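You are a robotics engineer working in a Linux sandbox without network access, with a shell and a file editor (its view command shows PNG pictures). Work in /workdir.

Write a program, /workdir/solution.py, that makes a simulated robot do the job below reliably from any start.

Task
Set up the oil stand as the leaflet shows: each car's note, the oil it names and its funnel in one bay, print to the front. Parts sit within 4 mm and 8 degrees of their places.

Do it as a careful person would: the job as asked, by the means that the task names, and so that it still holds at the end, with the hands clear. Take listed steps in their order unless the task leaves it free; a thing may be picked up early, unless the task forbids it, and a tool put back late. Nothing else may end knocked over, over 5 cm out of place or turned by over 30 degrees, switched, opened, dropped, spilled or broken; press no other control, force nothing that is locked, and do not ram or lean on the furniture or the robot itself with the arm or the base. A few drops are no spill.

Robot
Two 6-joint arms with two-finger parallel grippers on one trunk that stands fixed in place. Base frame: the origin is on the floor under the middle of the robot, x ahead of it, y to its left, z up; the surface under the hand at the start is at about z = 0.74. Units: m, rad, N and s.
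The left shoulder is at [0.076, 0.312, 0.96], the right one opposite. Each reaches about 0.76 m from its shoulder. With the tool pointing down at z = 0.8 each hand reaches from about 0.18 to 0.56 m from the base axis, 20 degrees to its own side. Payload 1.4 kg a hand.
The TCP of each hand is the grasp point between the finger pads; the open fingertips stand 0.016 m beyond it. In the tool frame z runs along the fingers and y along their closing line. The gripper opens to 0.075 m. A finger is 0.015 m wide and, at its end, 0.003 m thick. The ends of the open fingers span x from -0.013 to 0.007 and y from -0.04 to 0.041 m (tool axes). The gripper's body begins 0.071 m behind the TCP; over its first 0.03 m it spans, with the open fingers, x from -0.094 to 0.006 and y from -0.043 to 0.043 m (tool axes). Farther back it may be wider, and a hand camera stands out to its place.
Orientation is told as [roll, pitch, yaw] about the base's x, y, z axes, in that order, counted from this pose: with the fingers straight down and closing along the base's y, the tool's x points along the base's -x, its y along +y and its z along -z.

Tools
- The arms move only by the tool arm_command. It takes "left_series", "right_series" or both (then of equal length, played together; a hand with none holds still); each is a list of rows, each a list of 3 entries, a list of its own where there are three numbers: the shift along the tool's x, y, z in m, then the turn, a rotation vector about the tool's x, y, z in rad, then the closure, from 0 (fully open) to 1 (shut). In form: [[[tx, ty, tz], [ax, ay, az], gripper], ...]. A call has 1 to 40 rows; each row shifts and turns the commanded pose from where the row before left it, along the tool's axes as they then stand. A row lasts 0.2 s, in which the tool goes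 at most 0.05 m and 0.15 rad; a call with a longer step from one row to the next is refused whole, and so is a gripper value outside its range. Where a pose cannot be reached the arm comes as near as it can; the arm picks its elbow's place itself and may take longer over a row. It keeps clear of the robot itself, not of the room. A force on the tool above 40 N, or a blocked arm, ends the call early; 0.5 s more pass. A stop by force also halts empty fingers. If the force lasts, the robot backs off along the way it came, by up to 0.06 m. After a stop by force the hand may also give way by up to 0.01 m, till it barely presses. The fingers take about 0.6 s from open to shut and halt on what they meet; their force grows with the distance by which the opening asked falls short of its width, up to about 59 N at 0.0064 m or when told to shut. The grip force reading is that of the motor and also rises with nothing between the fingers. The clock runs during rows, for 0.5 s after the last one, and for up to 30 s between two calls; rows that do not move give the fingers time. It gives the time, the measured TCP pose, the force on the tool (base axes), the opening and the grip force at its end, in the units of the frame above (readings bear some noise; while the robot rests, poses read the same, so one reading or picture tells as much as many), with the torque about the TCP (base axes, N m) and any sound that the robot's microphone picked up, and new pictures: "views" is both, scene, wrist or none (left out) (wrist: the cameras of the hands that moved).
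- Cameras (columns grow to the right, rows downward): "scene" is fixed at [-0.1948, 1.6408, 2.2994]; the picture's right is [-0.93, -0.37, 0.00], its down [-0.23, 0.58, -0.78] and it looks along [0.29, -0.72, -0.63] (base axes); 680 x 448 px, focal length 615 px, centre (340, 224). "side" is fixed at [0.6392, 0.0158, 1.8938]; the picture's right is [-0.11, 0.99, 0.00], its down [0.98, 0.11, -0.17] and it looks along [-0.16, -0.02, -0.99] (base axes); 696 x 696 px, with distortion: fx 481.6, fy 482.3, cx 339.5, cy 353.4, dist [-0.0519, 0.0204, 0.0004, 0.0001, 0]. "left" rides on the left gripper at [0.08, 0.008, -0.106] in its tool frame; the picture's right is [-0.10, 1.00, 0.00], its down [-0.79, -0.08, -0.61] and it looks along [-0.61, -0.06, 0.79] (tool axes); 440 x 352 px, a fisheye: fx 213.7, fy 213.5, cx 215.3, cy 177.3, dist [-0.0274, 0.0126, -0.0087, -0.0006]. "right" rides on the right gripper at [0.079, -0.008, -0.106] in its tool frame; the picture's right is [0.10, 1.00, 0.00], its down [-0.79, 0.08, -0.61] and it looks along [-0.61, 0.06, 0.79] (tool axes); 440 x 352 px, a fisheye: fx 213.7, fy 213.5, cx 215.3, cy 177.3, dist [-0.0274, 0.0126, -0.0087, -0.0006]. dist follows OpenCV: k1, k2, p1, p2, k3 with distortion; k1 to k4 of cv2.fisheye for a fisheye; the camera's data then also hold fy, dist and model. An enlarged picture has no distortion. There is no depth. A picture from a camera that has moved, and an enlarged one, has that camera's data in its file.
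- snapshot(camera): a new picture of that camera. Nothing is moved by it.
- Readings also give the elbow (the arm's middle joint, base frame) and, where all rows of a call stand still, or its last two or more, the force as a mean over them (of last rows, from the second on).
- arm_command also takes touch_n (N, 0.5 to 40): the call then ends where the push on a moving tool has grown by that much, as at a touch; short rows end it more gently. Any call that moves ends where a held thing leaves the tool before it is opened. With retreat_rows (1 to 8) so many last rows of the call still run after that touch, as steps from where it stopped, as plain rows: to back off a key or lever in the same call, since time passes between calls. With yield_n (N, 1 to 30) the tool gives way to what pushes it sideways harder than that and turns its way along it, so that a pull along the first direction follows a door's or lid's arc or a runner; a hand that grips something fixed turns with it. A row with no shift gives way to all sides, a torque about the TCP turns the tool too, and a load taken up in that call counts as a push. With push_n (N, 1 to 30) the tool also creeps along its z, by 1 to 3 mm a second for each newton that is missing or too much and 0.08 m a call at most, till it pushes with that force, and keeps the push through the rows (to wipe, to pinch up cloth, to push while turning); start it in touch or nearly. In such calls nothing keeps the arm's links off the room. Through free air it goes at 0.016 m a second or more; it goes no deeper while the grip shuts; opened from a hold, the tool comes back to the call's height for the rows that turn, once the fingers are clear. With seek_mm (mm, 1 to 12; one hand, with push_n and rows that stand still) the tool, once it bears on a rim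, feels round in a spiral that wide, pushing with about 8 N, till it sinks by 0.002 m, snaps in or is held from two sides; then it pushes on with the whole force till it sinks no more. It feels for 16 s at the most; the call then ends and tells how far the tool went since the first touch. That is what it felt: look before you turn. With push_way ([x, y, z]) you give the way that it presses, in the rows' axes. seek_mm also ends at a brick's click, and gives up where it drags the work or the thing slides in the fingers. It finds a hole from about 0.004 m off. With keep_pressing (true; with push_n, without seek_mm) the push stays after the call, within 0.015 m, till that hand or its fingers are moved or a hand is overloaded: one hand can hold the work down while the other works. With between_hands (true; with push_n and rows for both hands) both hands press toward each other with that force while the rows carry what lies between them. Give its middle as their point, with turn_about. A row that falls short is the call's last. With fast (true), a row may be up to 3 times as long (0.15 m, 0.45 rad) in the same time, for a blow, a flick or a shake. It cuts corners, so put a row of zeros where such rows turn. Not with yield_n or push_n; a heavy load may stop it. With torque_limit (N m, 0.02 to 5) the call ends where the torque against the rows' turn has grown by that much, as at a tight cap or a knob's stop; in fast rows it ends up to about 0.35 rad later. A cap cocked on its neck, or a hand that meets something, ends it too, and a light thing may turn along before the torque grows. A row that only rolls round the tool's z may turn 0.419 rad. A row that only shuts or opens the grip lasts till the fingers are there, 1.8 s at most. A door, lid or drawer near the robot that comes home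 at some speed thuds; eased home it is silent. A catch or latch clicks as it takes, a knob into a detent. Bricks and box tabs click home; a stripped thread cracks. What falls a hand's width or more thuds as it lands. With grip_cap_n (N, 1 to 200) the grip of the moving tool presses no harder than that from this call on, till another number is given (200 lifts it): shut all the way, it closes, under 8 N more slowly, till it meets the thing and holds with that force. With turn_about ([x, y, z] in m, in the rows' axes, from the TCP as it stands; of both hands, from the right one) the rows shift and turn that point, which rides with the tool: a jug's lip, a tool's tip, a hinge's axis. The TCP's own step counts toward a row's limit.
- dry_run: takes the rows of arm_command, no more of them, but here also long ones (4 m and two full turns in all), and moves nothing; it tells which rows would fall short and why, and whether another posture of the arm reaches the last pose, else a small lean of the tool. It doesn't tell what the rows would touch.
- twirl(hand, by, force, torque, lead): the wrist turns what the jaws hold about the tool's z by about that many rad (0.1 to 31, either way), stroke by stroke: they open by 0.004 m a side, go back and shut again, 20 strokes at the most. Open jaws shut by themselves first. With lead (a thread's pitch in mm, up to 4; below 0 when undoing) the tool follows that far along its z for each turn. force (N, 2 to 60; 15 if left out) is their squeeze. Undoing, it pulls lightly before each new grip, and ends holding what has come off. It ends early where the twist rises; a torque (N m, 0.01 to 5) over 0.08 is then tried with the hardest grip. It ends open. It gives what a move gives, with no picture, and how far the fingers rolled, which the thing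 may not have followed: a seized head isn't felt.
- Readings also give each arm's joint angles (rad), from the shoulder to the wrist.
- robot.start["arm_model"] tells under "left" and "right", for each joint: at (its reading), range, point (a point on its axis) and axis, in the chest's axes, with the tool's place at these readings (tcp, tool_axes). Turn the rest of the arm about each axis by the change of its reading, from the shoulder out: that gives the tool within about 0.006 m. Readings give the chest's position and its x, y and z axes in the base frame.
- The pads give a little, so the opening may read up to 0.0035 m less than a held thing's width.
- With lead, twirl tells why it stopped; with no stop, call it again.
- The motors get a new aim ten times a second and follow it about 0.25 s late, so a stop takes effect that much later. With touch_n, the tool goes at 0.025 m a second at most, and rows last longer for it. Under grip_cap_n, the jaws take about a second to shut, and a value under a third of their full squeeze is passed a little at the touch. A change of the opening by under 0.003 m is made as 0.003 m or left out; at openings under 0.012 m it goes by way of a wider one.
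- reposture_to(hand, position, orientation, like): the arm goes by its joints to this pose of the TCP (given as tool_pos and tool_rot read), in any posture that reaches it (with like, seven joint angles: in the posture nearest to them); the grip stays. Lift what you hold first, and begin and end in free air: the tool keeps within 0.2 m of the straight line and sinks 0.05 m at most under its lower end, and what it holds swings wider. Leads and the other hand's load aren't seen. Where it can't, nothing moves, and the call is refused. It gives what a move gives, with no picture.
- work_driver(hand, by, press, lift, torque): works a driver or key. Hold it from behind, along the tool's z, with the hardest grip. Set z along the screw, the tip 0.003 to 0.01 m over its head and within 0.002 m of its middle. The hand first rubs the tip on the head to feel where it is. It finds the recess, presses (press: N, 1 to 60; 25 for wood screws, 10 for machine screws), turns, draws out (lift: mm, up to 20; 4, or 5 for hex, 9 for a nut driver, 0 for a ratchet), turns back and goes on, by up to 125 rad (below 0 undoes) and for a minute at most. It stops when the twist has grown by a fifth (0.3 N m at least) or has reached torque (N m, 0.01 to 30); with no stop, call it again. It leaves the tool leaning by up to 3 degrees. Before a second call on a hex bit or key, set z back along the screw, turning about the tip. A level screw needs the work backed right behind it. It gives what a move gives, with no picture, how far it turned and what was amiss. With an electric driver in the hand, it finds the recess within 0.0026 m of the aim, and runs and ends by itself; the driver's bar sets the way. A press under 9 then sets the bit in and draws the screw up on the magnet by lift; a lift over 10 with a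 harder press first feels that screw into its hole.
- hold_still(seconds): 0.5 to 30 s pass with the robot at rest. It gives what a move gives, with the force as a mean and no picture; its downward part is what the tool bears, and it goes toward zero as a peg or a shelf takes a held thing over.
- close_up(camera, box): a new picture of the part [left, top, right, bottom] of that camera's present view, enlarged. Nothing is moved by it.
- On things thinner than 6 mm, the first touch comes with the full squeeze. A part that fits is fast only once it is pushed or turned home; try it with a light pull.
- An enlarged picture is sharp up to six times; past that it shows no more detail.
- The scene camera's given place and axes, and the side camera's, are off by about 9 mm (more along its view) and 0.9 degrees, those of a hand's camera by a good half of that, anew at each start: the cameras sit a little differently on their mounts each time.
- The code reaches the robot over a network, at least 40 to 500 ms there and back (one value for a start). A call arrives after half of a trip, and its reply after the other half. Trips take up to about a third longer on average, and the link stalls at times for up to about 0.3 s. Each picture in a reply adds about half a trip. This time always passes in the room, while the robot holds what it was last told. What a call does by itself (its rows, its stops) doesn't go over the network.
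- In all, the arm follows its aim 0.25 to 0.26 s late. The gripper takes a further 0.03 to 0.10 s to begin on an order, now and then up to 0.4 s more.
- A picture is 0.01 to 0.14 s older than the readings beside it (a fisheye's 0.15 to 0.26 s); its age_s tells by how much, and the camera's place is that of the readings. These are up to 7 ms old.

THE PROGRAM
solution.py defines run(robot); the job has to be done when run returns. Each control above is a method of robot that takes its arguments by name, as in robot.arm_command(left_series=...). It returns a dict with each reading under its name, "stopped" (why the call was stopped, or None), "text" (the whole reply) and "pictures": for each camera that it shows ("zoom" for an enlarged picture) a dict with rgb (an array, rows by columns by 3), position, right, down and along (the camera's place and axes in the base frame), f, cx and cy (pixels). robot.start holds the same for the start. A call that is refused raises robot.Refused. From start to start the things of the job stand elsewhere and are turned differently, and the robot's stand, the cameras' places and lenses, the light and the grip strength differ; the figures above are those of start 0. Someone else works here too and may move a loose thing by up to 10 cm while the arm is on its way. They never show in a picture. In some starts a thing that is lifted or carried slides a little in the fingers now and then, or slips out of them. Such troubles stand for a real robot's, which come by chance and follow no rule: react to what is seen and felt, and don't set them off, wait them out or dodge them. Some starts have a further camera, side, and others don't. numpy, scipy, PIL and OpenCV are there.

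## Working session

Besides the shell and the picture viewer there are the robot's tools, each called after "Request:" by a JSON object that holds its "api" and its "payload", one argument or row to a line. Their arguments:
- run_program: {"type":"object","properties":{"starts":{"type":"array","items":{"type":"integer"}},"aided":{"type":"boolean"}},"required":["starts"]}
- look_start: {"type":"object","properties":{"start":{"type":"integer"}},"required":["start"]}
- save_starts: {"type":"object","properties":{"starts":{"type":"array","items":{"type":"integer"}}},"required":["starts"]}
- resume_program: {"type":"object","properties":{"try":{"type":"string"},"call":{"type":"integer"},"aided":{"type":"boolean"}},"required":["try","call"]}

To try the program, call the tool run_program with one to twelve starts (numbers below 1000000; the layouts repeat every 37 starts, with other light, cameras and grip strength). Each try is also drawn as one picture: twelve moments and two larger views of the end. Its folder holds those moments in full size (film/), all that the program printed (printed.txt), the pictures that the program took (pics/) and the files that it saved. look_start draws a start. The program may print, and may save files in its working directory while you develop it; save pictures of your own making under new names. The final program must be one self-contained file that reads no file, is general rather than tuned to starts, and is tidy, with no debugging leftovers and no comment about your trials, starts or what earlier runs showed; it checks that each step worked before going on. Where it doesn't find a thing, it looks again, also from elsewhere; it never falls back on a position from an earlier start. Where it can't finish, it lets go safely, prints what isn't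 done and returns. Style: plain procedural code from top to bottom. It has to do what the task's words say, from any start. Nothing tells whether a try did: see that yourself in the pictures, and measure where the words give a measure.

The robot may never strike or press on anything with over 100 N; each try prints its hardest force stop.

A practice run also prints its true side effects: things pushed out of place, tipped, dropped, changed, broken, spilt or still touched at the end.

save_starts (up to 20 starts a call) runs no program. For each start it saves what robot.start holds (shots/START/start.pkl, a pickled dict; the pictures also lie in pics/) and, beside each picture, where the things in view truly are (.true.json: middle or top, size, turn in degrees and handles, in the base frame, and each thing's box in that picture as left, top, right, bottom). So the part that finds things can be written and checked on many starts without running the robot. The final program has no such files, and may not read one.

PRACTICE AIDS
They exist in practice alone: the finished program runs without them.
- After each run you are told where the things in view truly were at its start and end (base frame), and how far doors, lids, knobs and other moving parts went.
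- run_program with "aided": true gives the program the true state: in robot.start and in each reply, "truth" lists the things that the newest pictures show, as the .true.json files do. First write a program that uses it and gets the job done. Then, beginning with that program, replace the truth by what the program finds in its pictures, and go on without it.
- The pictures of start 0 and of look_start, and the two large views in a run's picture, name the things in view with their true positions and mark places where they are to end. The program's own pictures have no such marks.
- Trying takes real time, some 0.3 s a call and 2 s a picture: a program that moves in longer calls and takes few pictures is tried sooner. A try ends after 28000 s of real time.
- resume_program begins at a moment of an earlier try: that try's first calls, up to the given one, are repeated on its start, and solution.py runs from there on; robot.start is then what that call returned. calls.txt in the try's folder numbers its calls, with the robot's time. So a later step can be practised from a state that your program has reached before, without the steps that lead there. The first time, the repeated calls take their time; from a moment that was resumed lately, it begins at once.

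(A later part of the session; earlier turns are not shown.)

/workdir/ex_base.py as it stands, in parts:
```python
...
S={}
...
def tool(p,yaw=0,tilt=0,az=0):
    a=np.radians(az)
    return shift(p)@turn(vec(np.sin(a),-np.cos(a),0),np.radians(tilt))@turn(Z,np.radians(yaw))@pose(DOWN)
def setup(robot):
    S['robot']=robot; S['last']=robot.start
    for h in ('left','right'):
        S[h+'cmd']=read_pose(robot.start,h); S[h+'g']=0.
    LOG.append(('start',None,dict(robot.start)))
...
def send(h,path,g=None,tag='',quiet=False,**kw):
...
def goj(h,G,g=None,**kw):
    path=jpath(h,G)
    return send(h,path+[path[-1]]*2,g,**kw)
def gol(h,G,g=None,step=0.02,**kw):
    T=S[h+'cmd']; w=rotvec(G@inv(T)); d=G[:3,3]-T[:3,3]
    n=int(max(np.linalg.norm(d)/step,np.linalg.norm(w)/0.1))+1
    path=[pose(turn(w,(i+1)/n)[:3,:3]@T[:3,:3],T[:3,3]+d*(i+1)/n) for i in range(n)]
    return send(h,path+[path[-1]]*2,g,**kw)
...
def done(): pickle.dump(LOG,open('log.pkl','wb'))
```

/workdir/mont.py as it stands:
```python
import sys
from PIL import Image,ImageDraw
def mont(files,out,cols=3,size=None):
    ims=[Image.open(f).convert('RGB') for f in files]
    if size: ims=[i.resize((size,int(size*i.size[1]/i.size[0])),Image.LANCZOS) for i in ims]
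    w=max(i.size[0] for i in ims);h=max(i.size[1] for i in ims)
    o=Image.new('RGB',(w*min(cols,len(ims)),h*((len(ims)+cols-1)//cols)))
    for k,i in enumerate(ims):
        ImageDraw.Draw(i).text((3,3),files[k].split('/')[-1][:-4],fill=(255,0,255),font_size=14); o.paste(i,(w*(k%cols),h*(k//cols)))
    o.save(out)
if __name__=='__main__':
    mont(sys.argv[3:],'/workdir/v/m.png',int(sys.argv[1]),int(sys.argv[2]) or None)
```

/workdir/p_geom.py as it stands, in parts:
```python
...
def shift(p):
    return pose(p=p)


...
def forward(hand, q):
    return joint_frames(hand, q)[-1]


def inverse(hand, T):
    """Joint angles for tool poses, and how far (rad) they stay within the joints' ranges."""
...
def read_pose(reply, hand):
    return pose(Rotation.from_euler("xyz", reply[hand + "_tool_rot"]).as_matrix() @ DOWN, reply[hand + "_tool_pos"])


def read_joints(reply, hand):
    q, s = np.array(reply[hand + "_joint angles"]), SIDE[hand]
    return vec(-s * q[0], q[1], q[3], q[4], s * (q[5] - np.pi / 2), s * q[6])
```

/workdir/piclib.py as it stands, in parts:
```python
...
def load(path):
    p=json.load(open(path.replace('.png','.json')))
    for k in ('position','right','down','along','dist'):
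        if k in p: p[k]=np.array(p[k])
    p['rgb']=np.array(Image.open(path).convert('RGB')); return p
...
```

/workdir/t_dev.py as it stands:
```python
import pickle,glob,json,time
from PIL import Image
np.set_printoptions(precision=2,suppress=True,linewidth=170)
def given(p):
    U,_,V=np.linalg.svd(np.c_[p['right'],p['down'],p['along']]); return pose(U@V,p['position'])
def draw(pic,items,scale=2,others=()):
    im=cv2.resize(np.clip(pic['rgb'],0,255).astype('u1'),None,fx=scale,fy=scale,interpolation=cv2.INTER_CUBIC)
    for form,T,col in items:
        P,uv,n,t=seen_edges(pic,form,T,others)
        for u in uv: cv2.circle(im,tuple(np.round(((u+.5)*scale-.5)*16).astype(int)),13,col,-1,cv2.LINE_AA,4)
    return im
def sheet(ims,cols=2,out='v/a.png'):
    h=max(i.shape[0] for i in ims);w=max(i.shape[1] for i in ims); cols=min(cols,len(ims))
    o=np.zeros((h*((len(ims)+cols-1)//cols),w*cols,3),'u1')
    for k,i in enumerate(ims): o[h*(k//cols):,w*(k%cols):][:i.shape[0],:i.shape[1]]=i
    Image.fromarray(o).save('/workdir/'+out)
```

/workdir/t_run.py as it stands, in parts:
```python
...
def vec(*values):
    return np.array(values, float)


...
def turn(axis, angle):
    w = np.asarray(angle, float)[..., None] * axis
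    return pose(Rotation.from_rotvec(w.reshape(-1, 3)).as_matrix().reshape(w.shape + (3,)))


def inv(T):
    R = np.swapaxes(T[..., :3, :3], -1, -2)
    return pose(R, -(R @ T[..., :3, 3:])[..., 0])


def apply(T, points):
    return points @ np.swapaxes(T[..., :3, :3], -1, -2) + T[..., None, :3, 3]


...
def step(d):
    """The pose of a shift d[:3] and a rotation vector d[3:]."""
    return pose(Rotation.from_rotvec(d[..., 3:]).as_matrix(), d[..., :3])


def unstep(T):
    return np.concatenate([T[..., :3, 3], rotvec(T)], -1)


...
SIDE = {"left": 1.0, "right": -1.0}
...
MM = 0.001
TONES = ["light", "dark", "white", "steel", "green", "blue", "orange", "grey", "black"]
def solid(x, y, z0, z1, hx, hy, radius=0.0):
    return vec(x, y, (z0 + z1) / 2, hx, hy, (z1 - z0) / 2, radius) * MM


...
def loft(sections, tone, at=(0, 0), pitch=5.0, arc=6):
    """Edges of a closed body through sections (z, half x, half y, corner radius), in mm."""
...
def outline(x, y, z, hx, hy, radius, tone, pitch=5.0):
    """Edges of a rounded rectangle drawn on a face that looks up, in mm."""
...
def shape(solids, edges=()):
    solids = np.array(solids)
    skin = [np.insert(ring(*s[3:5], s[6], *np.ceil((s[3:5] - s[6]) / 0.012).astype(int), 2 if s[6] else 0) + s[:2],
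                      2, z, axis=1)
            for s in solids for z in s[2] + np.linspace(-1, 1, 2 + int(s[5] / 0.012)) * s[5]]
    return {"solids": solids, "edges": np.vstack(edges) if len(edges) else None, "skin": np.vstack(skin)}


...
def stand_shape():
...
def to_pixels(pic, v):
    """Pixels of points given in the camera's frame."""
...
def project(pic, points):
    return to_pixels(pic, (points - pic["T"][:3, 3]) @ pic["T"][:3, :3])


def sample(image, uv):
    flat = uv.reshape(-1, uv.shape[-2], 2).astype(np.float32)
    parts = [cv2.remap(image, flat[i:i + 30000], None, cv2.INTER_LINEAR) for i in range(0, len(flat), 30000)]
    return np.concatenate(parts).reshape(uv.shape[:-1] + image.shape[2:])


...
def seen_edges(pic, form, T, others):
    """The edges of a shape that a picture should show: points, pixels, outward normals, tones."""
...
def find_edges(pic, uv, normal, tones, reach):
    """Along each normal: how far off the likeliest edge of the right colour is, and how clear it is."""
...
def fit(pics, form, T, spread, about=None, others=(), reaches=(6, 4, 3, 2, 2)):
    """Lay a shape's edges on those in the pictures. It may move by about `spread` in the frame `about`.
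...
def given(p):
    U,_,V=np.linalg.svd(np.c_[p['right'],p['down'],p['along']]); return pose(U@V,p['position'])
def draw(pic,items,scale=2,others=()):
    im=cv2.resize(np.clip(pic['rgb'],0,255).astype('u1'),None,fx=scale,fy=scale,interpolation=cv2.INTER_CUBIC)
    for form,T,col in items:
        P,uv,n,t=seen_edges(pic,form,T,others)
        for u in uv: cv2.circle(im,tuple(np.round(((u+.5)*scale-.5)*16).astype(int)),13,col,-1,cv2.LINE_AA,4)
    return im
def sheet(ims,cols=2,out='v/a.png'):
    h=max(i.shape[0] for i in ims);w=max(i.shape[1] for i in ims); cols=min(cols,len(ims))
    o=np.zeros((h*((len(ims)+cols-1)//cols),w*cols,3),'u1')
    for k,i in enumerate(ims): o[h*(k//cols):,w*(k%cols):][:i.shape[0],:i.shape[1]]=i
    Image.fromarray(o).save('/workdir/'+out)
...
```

```bash
cd /workdir && cat > ex5.py <<'EOF'
def run(robot):
    setup(robot)
    h='right'
    G=tool([0.47,-0.05,0.96],yaw=70,tilt=30,az=20)
    goj(h,G)
    q0=inverse(h,G)[0]; print(np.degrees(q0))
    def rd(r): return np.degrees((inverse(h,read_pose(r,h))[0]+read_joints(r,h))/2-q0)
    np.set_printoptions(precision=2)
    for a in list(np.arange(0.15,1.3,0.15))+list(np.arange(1.05,-0.7,-0.15)):
        r=send(h,[forward(h,q0+np.radians(a))],quiet=True)
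        print('%.2f'%a,rd(r)-a, r[h+'_contact_force'])
    r=robot.hold_still(seconds=3); print('hold',rd(r)-a)
    for rep in range(3):
        path=[forward(h,q0+np.radians(1.0*(-1)**(k+rep)*(1-k/10))) for k in range(11)]
        r=send(h,path,quiet=True); print('dither',rd(r))
    for rep in range(2):
        path=[forward(h,q0+np.radians(1.0*(-1)**(k//2+rep)*(1-k/16))) for k in range(17)]
        r=send(h,path,quiet=True); print('slow dither',rd(r))
    for rep in range(3):
        r=send(h,[forward(h,q0-np.radians(1.5))]*2+[forward(h,q0-np.radians(a)) for a in (1,.6,.3,0)],quiet=True); print('one side',rd(r))
    for rep in range(2):
        gol(h,shift(0.04*Z)@G,quiet=True)
        for dz in (0.01,0.005,0,-0.005,-0.01,-0.02):
            r=gol(h,shift(dz*Z)@G,step=0.004,quiet=True); print('down',dz,(read_pose(r,h)[:3,3]-S[h+'cmd'][:3,3])*1e3,np.degrees(read_joints(r,h)-inverse(h,S[h+'cmd'])[0]),r[h+'_contact_force'])
    done()
EOF
cat p_geom.py ex_base.py ex5.py > solution.py
```

```text
(no output)
```

Request:
{"api": "run_program", "payload": {
  "starts": [2,6]
}}

```text
start 2: the program ran to its end; ended at 69 s after 44 calls; force stops 0; side effects: none; picture: runs/009_start2/film.png
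truly, at the start (base frame, m): drip tray middle [0.35, 0.108, 0.749], turned -80.0 degrees; funnel rail middle [0.263, -0.059, 0.746], turned -92.0 degrees; orange oil note middle [0.46, 0.215, 0.768], turned -90.0 degrees; small grey oil bottle middle [0.613, -0.103, 0.813], turned 12.0 degrees; small orange funnel middle [0.495, -0.232, 0.76], turned 33.0 degrees; blue oil note middle [0.418, 0.215, 0.768], turned -90.0 degrees; small blue oil bottle middle [0.609, 0.01, 0.813], turned -99.0 degrees; small blue funnel middle [0.58, -0.232, 0.76], turned 33.0 degrees; green oil note middle [0.502, 0.215, 0.768], turned -90.0 degrees; small green oil bottle middle [0.706, -0.282, 0.813], turned -22.0 degrees; small green funnel middle [0.4, -0.232, 0.76], turned 147.0 degrees; measuring glass middle [0.27, -0.446, 0.782], turned -90.0 degrees; measuring glass middle [0.335, -0.446, 0.782], turned -90.0 degrees; measuring glass middle [0.27, -0.378, 0.782], turned -90.0 degrees; measuring glass middle [0.335, -0.378, 0.782], turned -90.0 degrees; yellow timer middle [0.333, -0.565, 0.766], turned -90.0 degrees
truly, at the end (base frame, m): drip tray middle [0.35, 0.108, 0.749], turned -80.0 degrees; funnel rail middle [0.263, -0.059, 0.746], turned -92.0 degrees; orange oil note middle [0.46, 0.215, 0.768], turned -90.0 degrees; small grey oil bottle middle [0.613, -0.103, 0.813], turned 12.0 degrees; small orange funnel middle [0.495, -0.232, 0.76], turned 33.0 degrees; blue oil note middle [0.418, 0.215, 0.768], turned -90.0 degrees; small blue oil bottle middle [0.609, 0.01, 0.813], turned -99.0 degrees; small blue funnel middle [0.58, -0.232, 0.76], turned 33.0 degrees; green oil note middle [0.502, 0.215, 0.768], turned -90.0 degrees; small green oil bottle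 middle [0.706, -0.282, 0.813], turned -22.0 degrees; small green funnel middle [0.4, -0.232, 0.76], turned 147.0 degrees; oil stand leaflet middle [0.799, 0.006, 0.873], turned -90.0 degrees; red flow cup middle [0.477, -0.378, 0.771], turned -90.0 degrees; orange flow cup middle [0.409, -0.378, 0.771], turned -90.0 degrees; measuring glass middle [0.335, -0.378, 0.782], turned -90.0 degrees; small red oil bottle middle [0.695, 0.262, 0.813], turned -90.0 degrees
 [0.3, 0.4, -0.2]
0.45 [-0.36 -0.5   0.11 -0.28  0.11  0.08] [0.1, -1.2, -0.4]
0.60 [-0.39 -0.26 -0.37  0.14 -0.04  0.03] [-0.5, -0.2, 0.0]
0.75 [-0.27  0.02 -0.37  0.24 -0.17 -0.13] [-0.3, -1.3, 0.1]
0.90 [-0.24 -0.2  -0.35  0.04 -0.12  0.13] [0.1, 0.8, 0.0]
1.05 [-0.16 -0.23 -0.26  0.38 -0.05 -0.05] [0.4, 1.2, 0.7]
1.20 [-0.22 -0.31 -0.26  0.15 -0.06 -0.15] [0.1, -0.1, 0.5]
1.05 [-0.11 -0.19 -0.05  0.21  0.03 -0.03] [-0.1, 0.4, 0.7]
0.90 [-0.17 -0.08  0.05  0.15  0.13  0.09] [1.6, 2.5, -0.7]
0.75 [-0.04  0.17 -0.22  0.56  0.27  0.03] [-0.2, -0.7, -0.4]
0.60 [-0.02  0.3   0.04  0.18  0.42  0.09] [-0.2, 0.5, -0.8]
0.45 [0.04 0.41 0.12 0.16 0.58 0.25] [0.4, 0.6, -0.1]
0.30 [0.09 0.57 0.01 0.26 0.29 0.06] [0.1, 0.0, -0.9]
0.15 [ 0.04  0.48 -0.29  0.4   0.39  0.24] [0.7, 0.1, 1.1]
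-0.00 [ 0.33  0.33 -0.1   0.05  0.02  0.21] [2.4, 2.5, -0.4]
-0.15 [ 0.15  0.22  0.06 -0.09  0.21  0.15] [0.6, 0.3, -0.1]
-0.30 [ 0.13  0.49 -0.37  0.52  0.22 -0.03] [-0.4, 0.6, -0.1]
-0.45 [ 0.03  0.39 -0.28  0.35  0.46  0.18] [0.3, -0.4, -0.5]
-0.60 [ 0.32  0.32 -0.04  0.18  0.22  0.19] [-1.7, -2.2, -0.5]
hold [0.09 0.2  0.06 0.12 0.08 0.19]
dither [-0.14  0.12 -0.53  0.46  0.36 -0.12]
dither [-0.08 -0.1   0.27 -0.26  0.15 -0.1 ]
dither [-0.1   0.1  -0.24  0.13  0.2   0.07]
slow dither [-0.2   0.05 -0.02 -0.12  0.45  0.09]
slow dither [-0.28  0.31  0.12 -0.26  0.34  0.29]
one side [-0.29 -0.35  0.1  -0.12 -0.07 -0.04]
one side [-0.28 -0.27 -0.3  -0.14 -0.09  0.1 ]
one side [-0.12 -0.09 -0.56 -0.08 -0.4  -0.21]
down 0.01 [ 1.8 -1.8  2.3] [-0.18  0.08 -0.59  0.41 -0.34 -0.12] [0.2, 1.2, 0.7]
down 0.005 [ 2.4 -3.4  2.4] [-0.41 -0.05 -0.5   0.34 -0.22 -0.12] [1.5, 2.3, 1.2]
down 0 [ 0.8 -2.1  0.7] [-0.18 -0.09 -0.1   0.14 -0.34 -0.12] [0.9, 0.2, -0.4]
down -0.005 [ 0.8 -1.4  2.5] [-0.12 -0.15 -0.34  0.33 -0.34 -0.18] [-0.6, -0.2, 0.9]
down -0.01 [ 1.6 -1.3  4.4] [-0.18 -0.12 -0.61  0.45 -0.34 -0.18] [0.2, -0.7, -0.6]
down -0.02 [ 0.9 -1.3  4.2] [-0.12 -0.34 -0.26  0.21 -0.34 -0.18] [-0.2, -0.6, 0.2]
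down 0.01 [ 1.5 -1.8  0.6] [-0.18  0.13 -0.36  0.3  -0.22 -0.12] [-0.3, 0.2, 0.0]
down 0.005 [ 1.4 -1.8  0.4] [-0.18  0.12 -0.22  0.22 -0.22 -0.12] [0.9, 0.8, 0.4]
down 0 [ 1.5 -1.6  1.4] [-0.18  0.08 -0.5   0.31 -0.34 -0.12] [0.3, 0.5, -0.2]
down -0.005 [ 1.6 -1.3  2. ] [-0.12  0.02 -0.4   0.21 -0.34 -0.12] [1.2, 0.5, -0.2]
down -0.01 [ 1.2 -1.4  1.8] [-0.12 -0.12 -0.15  0.05 -0.34 -0.12] [0.5, -0.6, -0.5]
down -0.02 [ 1.6 -0.9  2.6] [-0.12 -0.06 -0.26  0.1  -0.34 -0.18] [-0.1, 0.2, 0.8]

start 6: the program ran to its end; ended at 78 s after 44 calls; force stops 0; side effects: none; picture: runs/009_start6/film.png
truly, at the start (base frame, m): drip tray middle [0.41, 0.113, 0.749], turned -89.0 degrees; funnel rail middle [0.32, 0.067, 0.746], turned -87.0 degrees; orange oil note middle [0.51, 0.265, 0.768], turned -90.0 degrees; small grey oil bottle middle [0.668, 0.08, 0.813], turned -47.0 degrees; small orange funnel middle [0.545, -0.182, 0.76], turned 33.0 degrees; blue oil note middle [0.468, 0.265, 0.768], turned -90.0 degrees; small blue oil bottle middle [0.658, 0.255, 0.813], turned 36.0 degrees; small blue funnel middle [0.63, -0.182, 0.76], turned 33.0 degrees; green oil note middle [0.552, 0.265, 0.768], turned -90.0 degrees; small green oil bottle middle [0.74, -0.279, 0.813], turned -49.0 degrees; small green funnel middle [0.45, -0.182, 0.76], turned 147.0 degrees; measuring glass middle [0.32, -0.396, 0.782], turned -90.0 degrees; measuring glass middle [0.385, -0.396, 0.782], turned -90.0 degrees; measuring glass middle [0.32, -0.328, 0.782], turned -90.0 degrees; measuring glass middle [0.385, -0.328, 0.782], turned -90.0 degrees; yellow timer middle [0.383, -0.515, 0.766], turned -90.0 degrees
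truly, at the end (base frame, m): drip tray middle [0.41, 0.113, 0.749], turned -89.0 degrees; funnel rail middle [0.32, 0.067, 0.746], turned -87.0 degrees; orange oil note middle [0.51, 0.265, 0.768], turned -90.0 degrees; small grey oil bottle middle [0.668, 0.08, 0.813], turned -47.0 degrees; small orange funnel middle [0.545, -0.182, 0.76], turned 33.0 degrees; blue oil note middle [0.468, 0.265, 0.768], turned -90.0 degrees; small blue oil bottle middle [0.658, 0.255, 0.813], turned 36.0 degrees; small blue funnel middle [0.63, -0.182, 0.76], turned 33.0 degrees; green oil note middle [0.552, 0.265, 0.768], turned -90.0 degrees; small green oil bottle middle [0.74, -0.279, 0.813], turned -49.0 degrees; small green funnel middle [0.45, -0.182, 0.76], turned 147.0 degrees; orange flow cup middle [0.459, -0.328, 0.771], turned -90.0 degrees; red flow cup middle [0.527, -0.328, 0.771], turned -90.0 degrees; measuring glass middle [0.385, -0.328, 0.782], turned -90.0 degrees; measuring glass middle [0.32, -0.328, 0.782], turned -90.0 degrees; green flow cup middle [0.459, -0.396, 0.771], turned -90.0 degrees
6  0.1  -0.01 -0.03] [-1.1, -1.2, -0.7]
0.45 [-0.03 -0.12 -0.19  0.26  0.26 -0.05] [-1.9, -2.5, -1.1]
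0.60 [-0.09 -0.28 -0.28  0.06  0.06  0.01] [-0.1, 0.5, 0.0]
0.75 [-0.17 -0.28 -0.1  -0.02 -0.02  0.08] [-0.9, 0.1, 0.2]
0.90 [-0.23 -0.1  -0.18  0.15  0.14  0.01] [-0.8, -0.6, -0.2]
1.05 [-0.25 -0.24 -0.15  0.02  0.06 -0.14] [0.6, 0.9, -0.3]
1.20 [ 0.01 -0.36  0.09 -0.02  0.07 -0.21] [1.1, 2.0, 1.1]
1.05 [ 0.14 -0.13  0.05  0.22  0.23 -0.04] [-1.5, -1.0, -1.2]
0.90 [ 0.1   0.03 -0.    0.16  0.16 -0.  ] [1.1, 0.9, -0.4]
0.75 [0.14 0.17 0.07 0.31 0.23 0.09] [0.0, 0.2, -0.4]
0.60 [0.29 0.3  0.1  0.26 0.13 0.29] [-0.1, -0.5, 0.1]
0.45 [ 0.24  0.4   0.17  0.3  -0.    0.08] [1.6, 1.4, 0.0]
0.30 [0.12 0.48 0.04 0.4  0.23 0.22] [1.5, 1.0, 0.1]
0.15 [0.06 0.31 0.15 0.43 0.2  0.11] [0.7, 0.7, 0.5]
-0.00 [ 0.39 -0.17  0.52 -0.32  0.07  0.11] [2.1, 1.2, 1.0]
-0.15 [ 0.24 -0.05 -0.23  0.28  0.03  0.06] [1.7, 1.9, 0.9]
-0.30 [ 0.26  0.22 -0.14  0.24  0.17  0.21] [0.8, -1.0, -0.7]
-0.45 [ 0.15  0.28 -0.5   0.55  0.23  0.31] [2.1, 1.2, 0.6]
-0.60 [ 0.09  0.42 -0.31  0.34  0.05  0.04] [0.9, 0.3, -0.2]
hold [ 0.18  0.43 -0.34  0.38  0.05  0.1 ]
dither [-0.09 -0.02  0.48 -0.22  0.05  0.  ]
dither [-0.02 -0.2   0.32  0.05 -0.04  0.11]
dither [-0.16 -0.36  0.4  -0.26  0.2   0.07]
slow dither [ 0.09  0.19  0.16  0.03  0.08 -0.11]
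slow dither [-0.2   0.01  0.34 -0.28  0.17  0.11]
one side [-0.2  -0.2  -0.05 -0.29 -0.04  0.02]
one side [-0.13 -0.14 -0.22 -0.3  -0.24 -0.27]
one side [-0.16 -0.68  0.39 -0.53  0.1  -0.15]
down 0.01 [-0.7 -1.3 -0.7] [-0.12 -0.32  0.61 -0.33  0.18 -0.12] [0.8, 0.8, 0.3]
down 0.005 [ 0.1 -0.5  2.2] [-0.12 -0.34  0.13 -0.06  0.18 -0.12] [-0.2, 0.1, 0.2]
down 0 [-0.2 -0.4 -0.3] [-0.12 -0.37  0.65 -0.55  0.18 -0.12] [0.4, 0.7, 0.6]
down -0.005 [-0.7 -0.8  1.2] [-0.12 -0.43  0.46 -0.24  0.18 -0.12] [-0.4, 0.0, 0.3]
down -0.01 [-0.4 -0.9  1.1] [-0.12 -0.52  0.65 -0.46  0.18 -0.12] [0.3, 0.6, 0.2]
down -0.02 [-0.2 -1.1  2.9] [-0.12 -0.69  0.6  -0.42  0.18 -0.12] [0.4, 0.2, 0.9]
down 0.01 [ 0.6 -0.9  1.4] [-0.18 -0.27  0.1  -0.22  0.18 -0.01] [0.2, 0.8, 0.1]
down 0.005 [ 0.9 -0.9  1. ] [-0.18 -0.28  0.3  -0.29  0.18 -0.01] [-0.6, 0.1, -0.9]
down 0 [-0.2 -1.3 -0.8] [-0.12 -0.32  0.65 -0.49  0.18 -0.01] [0.8, 0.0, 0.8]
down -0.005 [1.1 0.  3.2] [-0.12 -0.38  0.   -0.19  0.18 -0.12] [0.2, -0.2, 0.4]
down -0.01 [ 0.5 -0.7  1.8] [-0.12 -0.46  0.36 -0.35  0.18 -0.12] [0.5, -0.3, 0.3]
down -0.02 [ 0.2 -1.2  1.5] [-0.18 -0.57  0.6  -0.47  0.18 -0.01] [0.7, 0.4, 0.2]
```

```bash
cd /workdir && cat > t5.py <<'EOF'
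import sys
from scipy.spatial import cKDTree
def tone_map(pic,name):
    if name not in pic:
        l=np.log(pic['rgb']+20)
        r,g,b=l[...,0],l[...,1],l[...,2]
        pic[name]={'light':g/.35,'dark':-g/.35,'white':b/.35,'green':(g-r)/.3,'blue':(b-r)/.3,'orange':(r-b)/.3,'grey':(b-2*r)/.3,'steel':(b-r)/.2,'black':-l.max(2)/.3}[name]
    return pic[name]
def prep(p):
    pic=dict(p); pic['T']=given(p); pic['rgb']=cv2.GaussianBlur(p['rgb'].astype('f4'),(0,0),0.7)
    free=np.zeros(p['rgb'].shape[:2],'f4'); free[3:-3,3:-3]=1; pic['free']=free; return pic
ST=stand_shape(); ST['hides_itself']=True
def register(pic,T):
    P,uv,n,t=seen_edges(pic,ST,T,[])
    l=cv2.GaussianBlur(tone_map(pic,'light'),(0,0),2); sg=np.where(t==1,-1,1)
    g=np.dstack([cv2.Sobel(l,-1,1,0),cv2.Sobel(l,-1,0,1)])/8*pic['free'][...,None]
    a=np.arange(-0.045,0.045,3/pic['f'])
    W=np.stack(np.meshgrid(a,a,[0]),-1).reshape(-1,3)
    C=pic['T']; Pc=apply(inv(C),P[::3]); sc=[]
    for i in range(0,len(W),3000):
        U=to_pixels(pic,Pc@Rotation.from_rotvec(W[i:i+3000]).as_matrix().transpose(0,2,1))
        sc.append(np.clip(-(sample(g,U)*n[::3]).sum(-1)*sg[::3],-0.05,0.1).mean(1))
    i=np.concatenate(sc).argmax(); T1=C@step(np.r_[0,0,0,W[i]])@inv(C)@T
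    return fit([pic],ST,T1,vec(.008,.008,.02,.02,.02,.02),about=C,reaches=(10,8,6,5,4,3,3,2,2))
data=[]
for s in (8,17,22,36):
    L=pickle.load(open(f'runs/005_start{s}/log.pkl','rb')); tr={t['name']:t for t in L[0][2]['truth']}
    n=tr['orange oil note']['centre']; S=shift([n[0]+0.02,n[1]-0.215,0.74])
    for l in L:
        if l[0]!='zoom': continue
        pic=prep(l[2]['pictures']['zoom'])
        if l[1][1]=='stand':
            T1,met,cnt,H=register(pic,S); corr=S@inv(T1); print(s,l[1],met,cnt,((corr@pic['T'])[:3,3]-pic['T'][:3,3])*1e3)
            if met<0.4: corr=None
        if corr is None: continue
        pic['T']=corr@pic['T']
        data.append(dict(s=s,tag=l[1],pic={k:v for k,v in pic.items() if k not in TONES and k!='free'}|{'rgb':l[2]['pictures']['zoom']['rgb']},tr=tr,S=S))
pickle.dump(data,open('v/zooms.pkl','wb'))
EOF
cat p_geom.py p_shapes.py p_vision.py t_dev.py t5.py > t_run.py && python t_run.py
```

```text
8 ('side', 'stand') 0.7887532748080726 743 [ 1.44  2.93 -4.38]
8 ('scene', 'stand') 0.8277703062905776 708 [ 2.8  -6.52 -2.48]
17 ('side', 'stand') 0.8198313174427388 732 [-4.57  0.21  4.86]
17 ('scene', 'stand') 0.800900586310608 680 [-11.79  10.54  -6.47]
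22 ('side', 'stand') 0.7727372185783533 784 [ -4.75   5.22 -11.64]
22 ('scene', 'stand') 0.10056697537105289 667 [-2.31 -9.64 -7.93]
36 ('side', 'stand') 0.8360737181918584 726 [ 0.16 -0.35  0.75]
36 ('scene', 'stand') 0.18286075285323258 659 [-11.23 -36.4   28.62]
```

```bash
cd /workdir && sed -n '1,/^ST=/p' t5.py > t6.py && cat >> t6.py <<'EOF'
D=pickle.load(open('v/zooms.pkl','rb'))
def circ(z,r): return (z,r,r,r)
def bottle(p,tone):
    rad,z1,z2,h2x,h2y,r2,z3,rn,z4,rc,zb,db=p
    body=loft([(0,21-db,29-db,rad-db/2),(zb,21,29,rad),(z1,21,29,rad),(z2,h2x,h2y,r2),circ(z3,rn),circ(z4,rn)],tone,pitch=2,arc=8)
    body=body[((body[:,9:12]*body[:,12:15]).sum(1)>0.3)&(body[:,2]<z3*MM)|(body[:,2]<1e-4)]
    return shape([solid(0,0,0,z1,18,26,8),solid(0,0,z4,146,12,12)],[body,loft([circ(z4,rc),circ(146,rc)],'orange' if tone=='grey' else tone,pitch=2,arc=10)])
def funnel(p,tone):
    r0,z1,r1,r2,z2=p
    return shape([solid(0,0,0,1,1,1)],[loft([circ(0,r0),circ(z1,r1),circ(z2,r2)],tone,pitch=2,arc=12)])
def tray(p,tone):
    hx,hy,r,d,zr=p
    return shape([solid(0,0,0,1,1,1)],[loft([(0,hx-d,hy-d,r-d/2),(zr,hx,hy,r)],tone,pitch=2,arc=6)])
def rail(p,tone):
    hx,hy,r,rh,rp,yp,yh=p
    return shape([solid(0,0,0,1,1,1)],[outline(0,0,12,hx,hy,r,tone,2)]+[outline(0,y,12,a,a,a,'dark',2) for y,a in((0,rh),(yh,rh),(-yh,rh),(yp,rp),(-yp,rp))])
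def note(p,tone):
    hx,hy,z=p
    e=loft([(0,hx,hy,0),(z,hx,hy,0)],tone,pitch=2,arc=0)
    return shape([solid(0,0,0,1,1,1)],[e[e[:,2]>0.015]])
def rack(p,tone):
    hx,hy,z,r=p
    return shape([solid(0,0,0,1,1,1)],[loft([(0,hx,hy,r),(z,hx,hy,r)],'black',pitch=2)])
def upright(t): return shift([*t['centre'][:2],t['foot_top_z'][0]])@turn(Z,np.radians(t['yaw']+90))
def lying(t): return shift(t['centre'])@shift([0,0,-0.004])@turn(X,np.radians(81))@shift([0,0,-0.071])
U=vec(.5,.5,.01,.01,.01,.3)
jobs={'bottle':(bottle,[8,104,110,19,27,8,122,11,128,15,3,2],[('small %s oil bottle'%c,c) for c in('grey','blue','green')],upright,U),
'funnel':(funnel,[4,92,10,28,142],[('small %s funnel'%c,c) for c in('orange','blue','green')],lying,vec(3,3,3,2,2,.01)),
'tray':(tray,[24.5,102.5,6,1,17],[('drip tray','steel')],upright,U),
'rail':(rail,[20,133,6,10,4.5,123,78],[('funnel rail','white')],upright,U),
'note':(note,[1,34,48],[('%s oil note'%c,c) for c in('orange','blue','green')],upright,vec(.01,.01,.01,.01,.01,.01)),
'rack':(rack,[52,43,14,4],[('orange oil note','black')],lambda t:shift([*t['centre'][:2],.74]),vec(.01,.01,.01,.01,.01,.01))}
for d in D:
    T=d['pic']['T']; d['pic']=prep(d['pic']); d['pic']['T']=T
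for job in sys.argv[1:]:
    make,p0,names,place,sp=jobs[job]; sp=sp*np.r_[[1e-3]*3,[np.pi/180]*3]; p0=vec(*p0); obs=[]; keys=[]
    for d in D:
        for nm,tone in names:
            if nm not in d['tr']: continue
            T=place(d['tr'][nm]); P=seen_edges(d['pic'],make(p0,tone),T,[])[0]
            if len(P)>60 and len(obs)<30 and (job in('bottle',) or d['tag'][1] in {'funnel':['funnels'],'tray':['drip tray'],'rail':['funnel rail'],'note':['notes'],'rack':['notes']}[job]):
                k=(d['s'],nm)
                if k not in keys: keys.append(k)
                obs.append((d['pic'],tone,T,keys.index(k)))
    n=len(p0); x=np.zeros(n+3+6*len(keys))
    def TT(x,o): return shift(x[n:n+3]*1e-3)@o[2]@shift([0,0,.07*(job=='funnel')])@step(x[n+3+6*o[3]:][:6]*sp)@shift([0,0,-.07*(job=='funnel')])
    def contours(x,only=None):
        F={t:make(p0+x[:n],t) for _,t in names}
        for f in F.values(): f['hides_itself']=job=='bottle'
        return [seen_edges(o[0],F[o[1]],TT(x,o),[]) if only in(None,o[3]) else None for o in obs]
    for reach in (14,10,7,5,4,3):
        C=contours(x); goals=[]
        for o,(P,uv,nr,t) in zip(obs,C):
            off,cl=find_edges(o[0],uv,nr,t,reach); goals.append((uv+off[:,None]*nr,nr,cl,o[0]['f']/np.linalg.norm(P.mean(0)-o[0]['T'][:3,3])*1e-3))
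        def res(x,only=None):
            out=[]
            for c,(g,nr,cl,ppm) in zip(contours(x,only),goals):
                if c is None: out.append(np.full(len(g),np.nan)); continue
                i=cKDTree(np.c_[c[1],c[2]*15]).query(np.c_[g,nr*15])[1]; out.append(((c[1][i]-g)*c[2][i]).sum(1))
            return np.concatenate(out)
        r0=res(x); J=np.zeros((len(r0),len(x)))
        for k in range(len(x)):
            e=np.zeros(len(x)); e[k]=0.2; J[:,k]=np.clip(np.nan_to_num((res(x+e,None if k<n+3 else (k-n-3)//6)-r0)/0.2),-10,10)
        cl=np.concatenate([g[2] for g in goals]); prior=np.r_[np.full(n+3,1/9),np.ones(len(x)-n-3)]; dx=np.zeros(len(x))
        for it in range(4):
            w=cl/(1+((r0+J@dx)/(reach/2))**2)**2*0.2
            dx=-np.linalg.solve(J.T@(J*w[:,None])+np.diag(prior),J.T@(w*r0)+prior*x)
        x+=dx
    print(job,len(obs),p0+x[:n],'offset',x[n:n+3],'rms',np.median(np.abs(r0[cl>.3])))
    if job=='funnel':
        for o in obs[:6]: T=TT(x,o); print(o[1],T[:3,3]*1e3,np.degrees(np.arcsin(T[2,2])),T[:3,2])
    ims=[]
    for o in obs[:40:max(1,len(obs)//6)][:6]:
        f=make(p0+x[:n],o[1]); f['hides_itself']=job=='bottle'; im=draw(o[0],[(f,TT(x,o),(255,0,255))],1); uv=seen_edges(o[0],f,TT(x,o),[])[1]
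        a=np.maximum(uv.min(0)-15,0).astype(int); b=(uv.max(0)+15).astype(int); im=im[a[1]:b[1],a[0]:b[0]]; k=480/max(im.shape); ims.append(cv2.resize(im,None,fx=k,fy=k))
    sheet(ims,3,'v/%s.png'%job)
EOF
cat p_geom.py p_shapes.py p_vision.py t_dev.py t6.py > t_run.py && (python t_run.py funnel tray rail note rack & python t_run.py bottle; wait)
```

```text
funnel 18 [  4.33  86.26   9.79  27.13 142.39] offset [-4.76 -0.92 -0.52] rms 0.45216866210102696
orange [ 439.98 -162.92  746.94] 8.233498516715544 [ 0.01 -0.99  0.14]
blue [ 520.35 -162.9   745.5 ] 8.850417309980363 [ 0.04 -0.99  0.15]
green [ 348.41 -162.98  744.75] 9.148269386004616 [-0.04 -0.99  0.16]
orange [ 439.98 -162.92  746.94] 8.233498516715544 [ 0.01 -0.99  0.14]
blue [ 520.35 -162.9   745.5 ] 8.850417309980363 [ 0.04 -0.99  0.15]
green [ 348.41 -162.98  744.75] 9.148269386004616 [-0.04 -0.99  0.16]
tray 6 [ 23.57 101.64   6.14   5.36  17.64] offset [-3.89  0.21 -0.42] rms 0.20563802123069463
rail 6 [ 20.02 133.13   5.65  10.45   4.63 123.05  78.02] offset [-5.27  0.07 -0.36] rms 0.06266785413024042
note 3 [ 4.93 33.94 47.87] offset [-1.6   0.44 -0.13] rms 0.10494515299794904
rack 6 [50.33 41.97 13.58  0.08] offset [ 0.44 -0.05  0.54] rms 0.5879590213298764Traceback (most recent call last):
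  File "/workdir/t_run.py", line 389, in <module>
    C=contours(x); goals=[]
  File "/workdir/t_run.py", line 385, in contours
    F={t:make(p0+x[:n],t) for _,t in names}
         ~~~~^^^^^^^^^^^^
  File "/workdir/t_run.py", line 342, in bottle
    body=loft([(0,21-db,29-db,rad-db/2),(zb,21,29,rad),(z1,21,29,rad),(z2,h2x,h2y,r2),circ(z3,rn),circ(z4,rn)],tone,pitch=2,arc=8)
  File "/workdir/t_run.py", line 141, in loft
    for t in np.linspace(0, 1, int(np.ceil((b[0] - a[0]) / pitch)), endpoint=False)] + [sections[-1]]
             ~~~~~~~~~~~^^^^^^^^^^^^^^^^^^^^^^^^^^^^^^^^^^^^^^^^^^^^^^^^^^^^^^^^^^^
    raise ValueError(
        f"Number of samples, {num}, must be non-negative."
    )
ValueError: Number of samples, -1, must be non-negative.
```

```bash
cd /workdir && python - <<'EOF'
s=open('t6.py').read()
s=s.replace("T=d['pic']['T']; d['pic']","T=shift([0.005,0,0.0004])@d['pic']['T']; d['pic']")
s=s.replace("rad,z1,z2,h2x,h2y,r2,z3,rn,z4,rc,zb,db=p","rad,z1,z2,h2x,h2y,r2,z3,rn,z4,rc,zb,db=p; z2=max(z2,z1+1); z3=max(z3,z2+1); zb=max(zb,.5)")
s=s.replace(",circ(z3,rn),circ(z4,rn)]",",circ(z3,rn)]")
s=s.replace("[50,43,14,4]","[50,42,14,4]").replace("[52,43,14,4]","[54,43,16,4]").replace("[4,92,10,28,142]","[4.3,87,10,27.5,142]")
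open('t6.py','w').write(s)
EOF
cat p_geom.py p_shapes.py p_vision.py t_dev.py t6.py > t_run.py && (python t_run.py funnel tray note rack & python t_run.py bottle; wait); python mont.py 2 1000 v/bottle.png v/funnel.png v/tray.png v/rack.png
```

```text
bottle 16 [ 13.9  101.09 106.21  20.11  28.02  11.43 120.67  10.04 129.71  14.92   4.71   4.38] offset [-0.56 -0.23 -1.32] rms 0.3666249215602787
funnel 18 [  4.38  85.44   9.96  26.89 142.37] offset [-0.83 -1.17 -0.42] rms 0.28496875613930095
orange [ 440.43 -162.86  745.42] 9.23966396381738 [ 0.04 -0.99  0.16]
blue [ 525.25 -162.86  745.74] 9.053038194303149 [ 0.04 -0.99  0.16]
green [ 353.38 -162.99  745.19] 9.122985757326552 [-0.04 -0.99  0.16]
orange [ 440.43 -162.86  745.42] 9.23966396381738 [ 0.04 -0.99  0.16]
blue [ 525.25 -162.86  745.74] 9.053038194303149 [ 0.04 -0.99  0.16]
green [ 353.38 -162.99  745.19] 9.122985757326552 [-0.04 -0.99  0.16]
tray 6 [ 23.58 101.62   6.36   7.3   15.83] offset [-0.58  0.02  1.97] rms 0.12094593048095684
note 3 [ 0.89 33.92 48.06] offset [-0.65  0.45  0.06] rms 0.11122586578132604
rack 6 [54.03 42.02 13.32  4.06] offset [-0.43 -0.04  1.02] rms 0.4862552839331208
```

View /workdir/v/m.png

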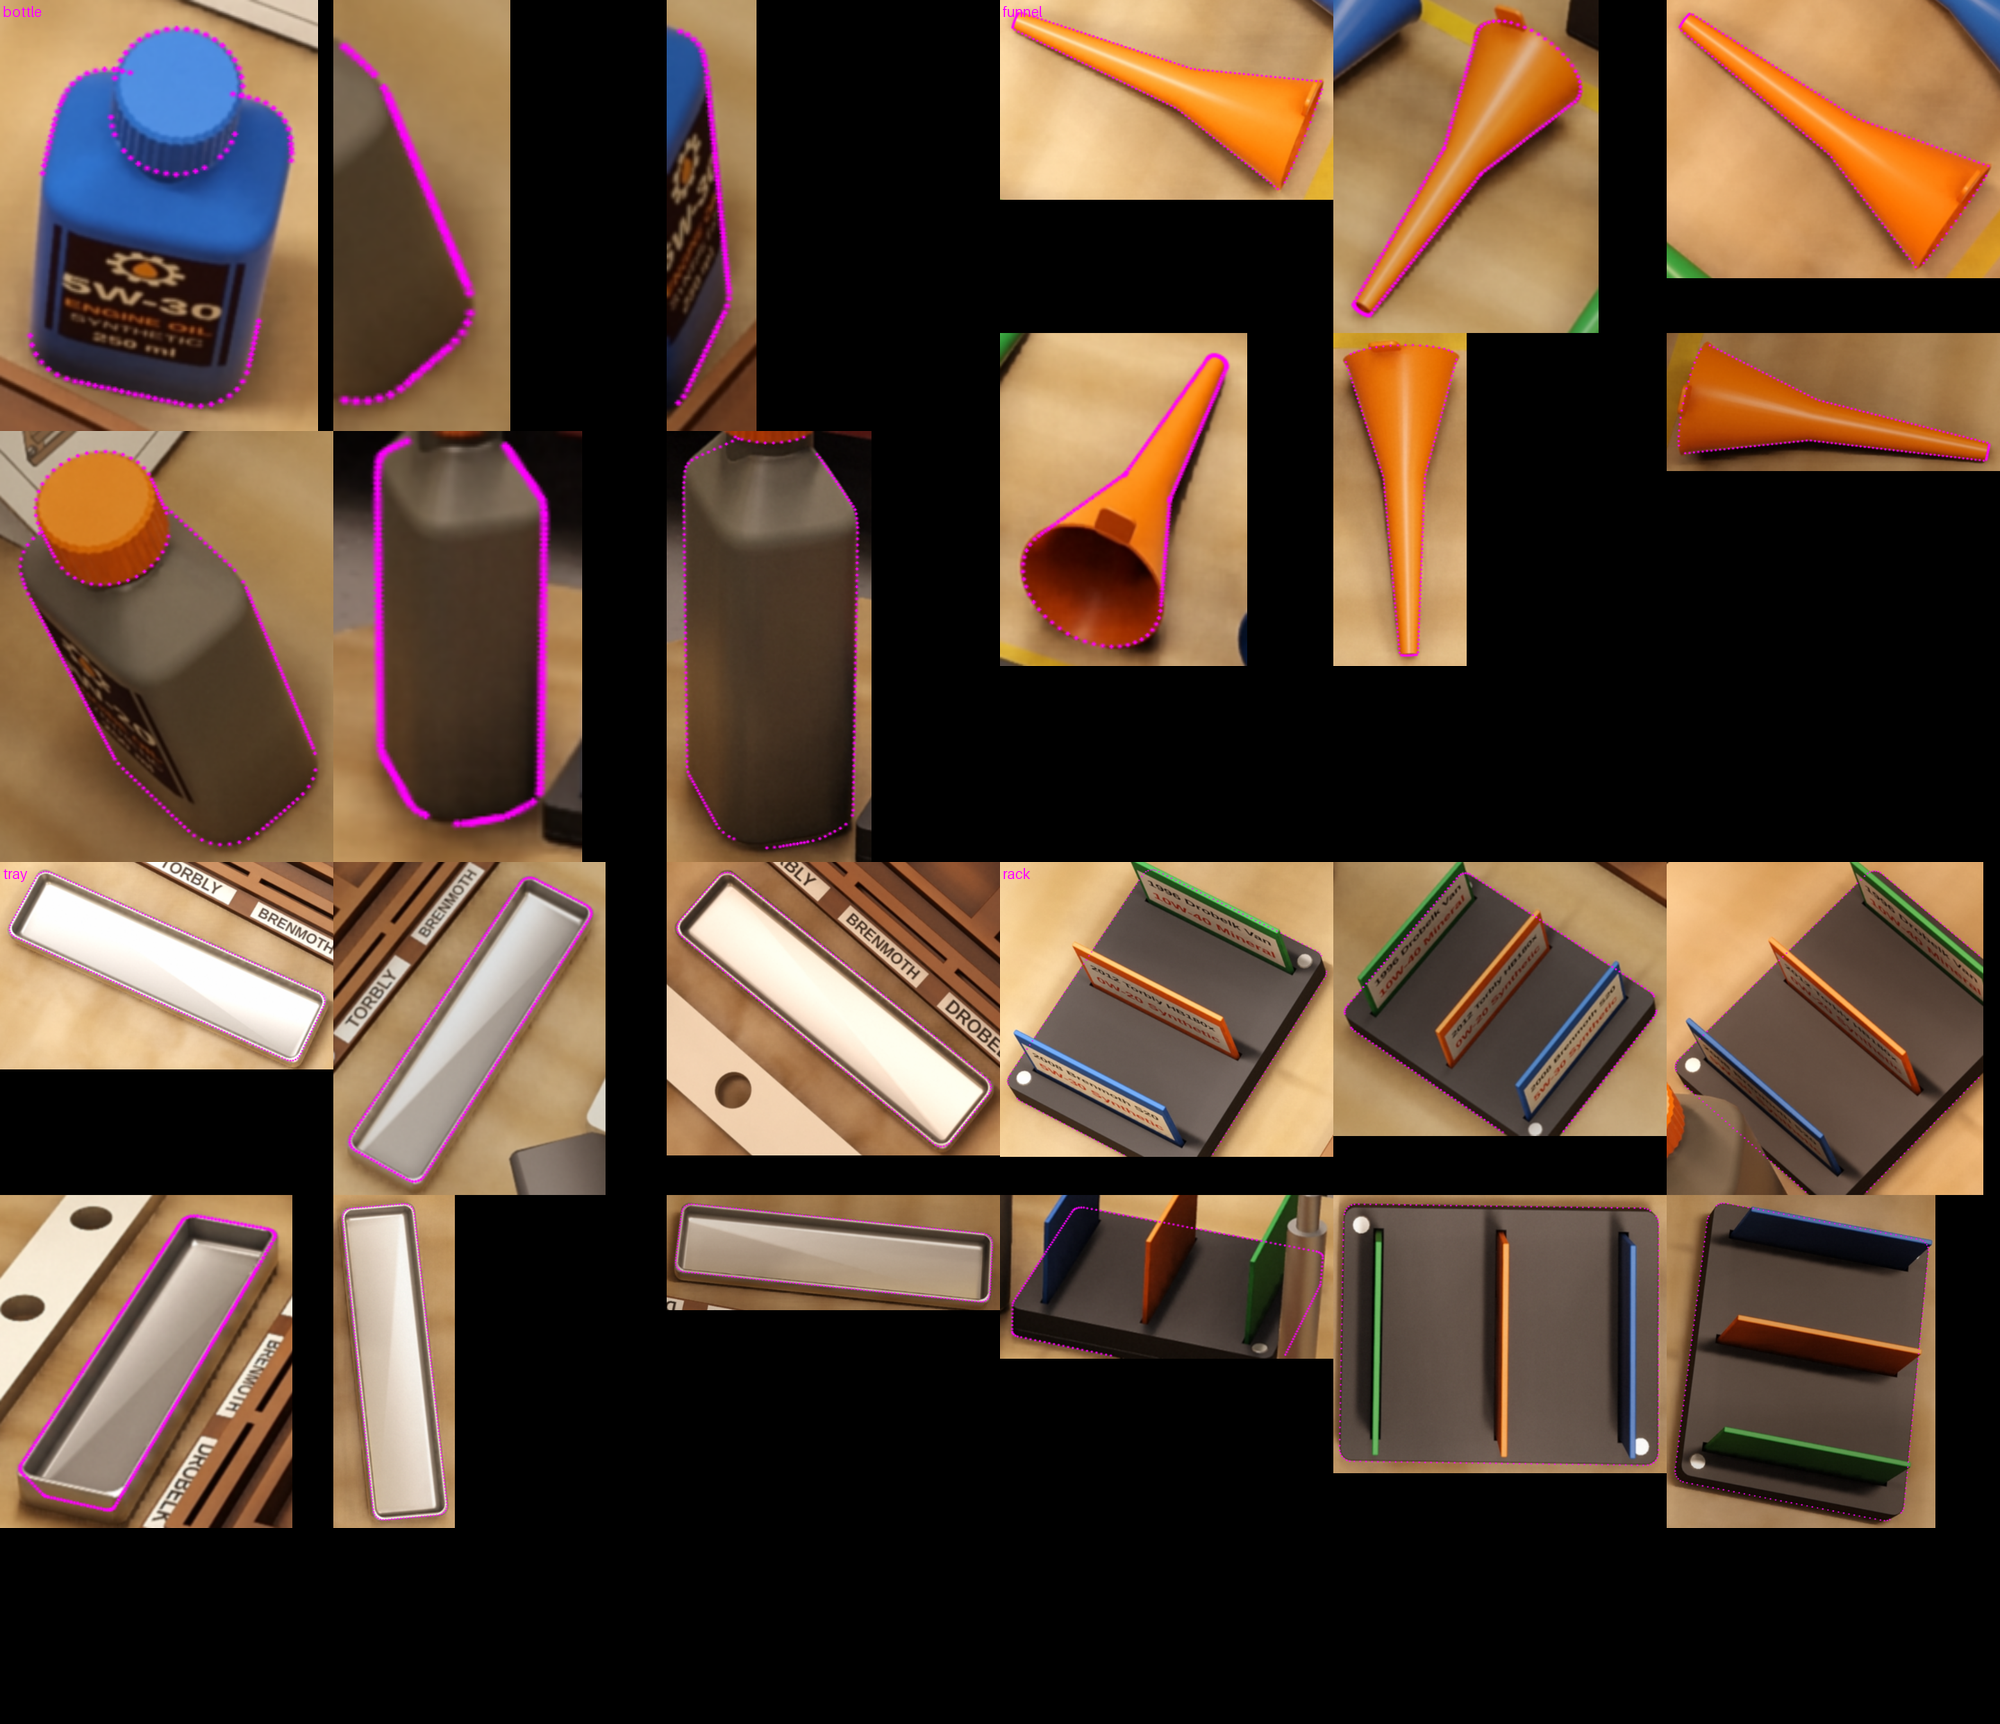

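```bash
cd /workdir && cat > t7.py <<'EOF'
cal=pickle.load(open('v/cal.pkl','rb')); out=[]
for run,D in cal.items():
  L=pickle.load(open(f'runs/{run}/log.pkl','rb'))
  for h in SIDE:
    d=[x for x in D if x['h']==h and x['kind']=='move']
    tool=np.array([x['tool'] for x in d]); cam0=np.array([x['cam0'] for x in d]); cam=np.array([x['cam'] for x in d]); H=np.array([x['H'] for x in d])
    mount=inv(tool)@cam0; m0=mount[0]@step(unstep(inv(mount[0])@mount).mean(0))
    q=(inverse(h,tool)[0]+inverse(h,cam0@inv(m0))[0])/2
    dirn=np.sign(np.diff(q,axis=0,prepend=q[:1]))
    W=np.array([np.linalg.cholesky(np.linalg.inv(np.linalg.inv(a)+np.diag([.0003]*3+[.001]*3)**2)).T for a in H])
    sb=vec(.03,.03,.01,.005,.005,.05); sm=vec(.005,.005,.005,.007,.007,.007)
    def res(x):
        c=vec(.45,0,.75)
        M=shift(c)@step(x[:6]*sb)@shift(-c)@forward(h,q+x[12:18]*.04+x[18:]*dirn*.002)@m0@step(x[6:12]*sm)
        return np.r_[(W@unstep(inv(cam)@M)[...,None]).ravel(),x*0.7]
    r=least_squares(res,np.zeros(24),loss='cauchy',f_scale=2); cov=np.linalg.inv(r.jac.T@r.jac)
    print(run,h,'nominal',m0[:3,3]*1e3,'mount',r.x[6:12]*sm*1e3,'sd',np.sqrt(np.diag(cov))[6:12]*sm*1e3)
    pics=[]
    for l in L:
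        if l[1] and l[1][0]==h and l[1][-1] in('fing','fingzoom'):
            p=list(l[2]['pictures'].values())[0]
            if l[0]=='move': w=l[2][h+'_gripper_width']; full=p
            pics.append(dict(p,w=w,rel=inv(given(full))@given(p),kind=l[0]))
    out.append(dict(run=run,h=h,m0=m0,mount=m0@step(r.x[6:12]*sm),pics=pics))
pickle.dump(out,open('v/fing.pkl','wb'))
FING=vec((16,-5,7,2.5),(5,-13,7,5),(-5,-20,8,7),(-20,-32,9,12),(-35,-48,10,19),(-48,-92,11,26),(-65,-94,12,28))
ims=[]
for o in (out[0],out[5]):
    for p in o['pics'][2:]:
        pic=dict(p,T=o['mount']@p['rel']); im=cv2.resize(np.clip((p['rgb']/255.)**.6*255,0,255).astype('u1'),None,fx=1.2,fy=1.2)
        for s in (-1,1):
            for xi in (1,2):
                for t in (0,1):
                    P=np.c_[FING[:,xi],s*(p['w']*500+t*FING[:,3]),FING[:,0]]*MM
                    cv2.polylines(im,[((project(pic,P)+.5)*1.2*16).astype('i4')],False,(255,0,0) if t else (0,255,0),1,cv2.LINE_AA,4)
        ims.append(im)
sheet(ims,4)
EOF
cat p_geom.py p_shapes.py p_vision.py t_dev.py t7.py > t_run.py && python t_run.py
```

```text
007_start2 left nominal [  78.94    7.9  -106.83] mount [6.65 4.37 3.65 5.52 9.69 3.94] sd [1.4  0.6  0.55 1.26 6.96 8.94]
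007_start2 right nominal [  79.51   -8.21 -106.27] mount [ 6.51 -5.27  7.77  5.03  2.76 -0.31] sd [1.28 0.72 0.68 1.18 6.1  7.86]
007_start6 left nominal [  79.37    7.96 -106.93] mount [ 2.36  1.59  6.03 -1.46  4.95  2.05] sd [1.26 0.63 0.56 1.11 6.28 8.05]
007_start6 right nominal [  79.21   -7.76 -105.72] mount [ 0.63 -6.23  1.92  1.74  1.03  2.05] sd [1.31 0.67 0.69 1.16 6.09 7.84]
007_start27 left nominal [  79.57    7.8  -106.82] mount [-6.43  2.08 -4.4   3.    6.21  5.21] sd [1.43 0.61 0.57 1.14 6.75 8.7 ]
007_start27 right nominal [  79.16   -7.9  -105.92] mount [ 1.32  2.07 -1.04  2.99  1.89  0.61] sd [1.26 0.72 0.77 1.1  6.02 7.77]
```

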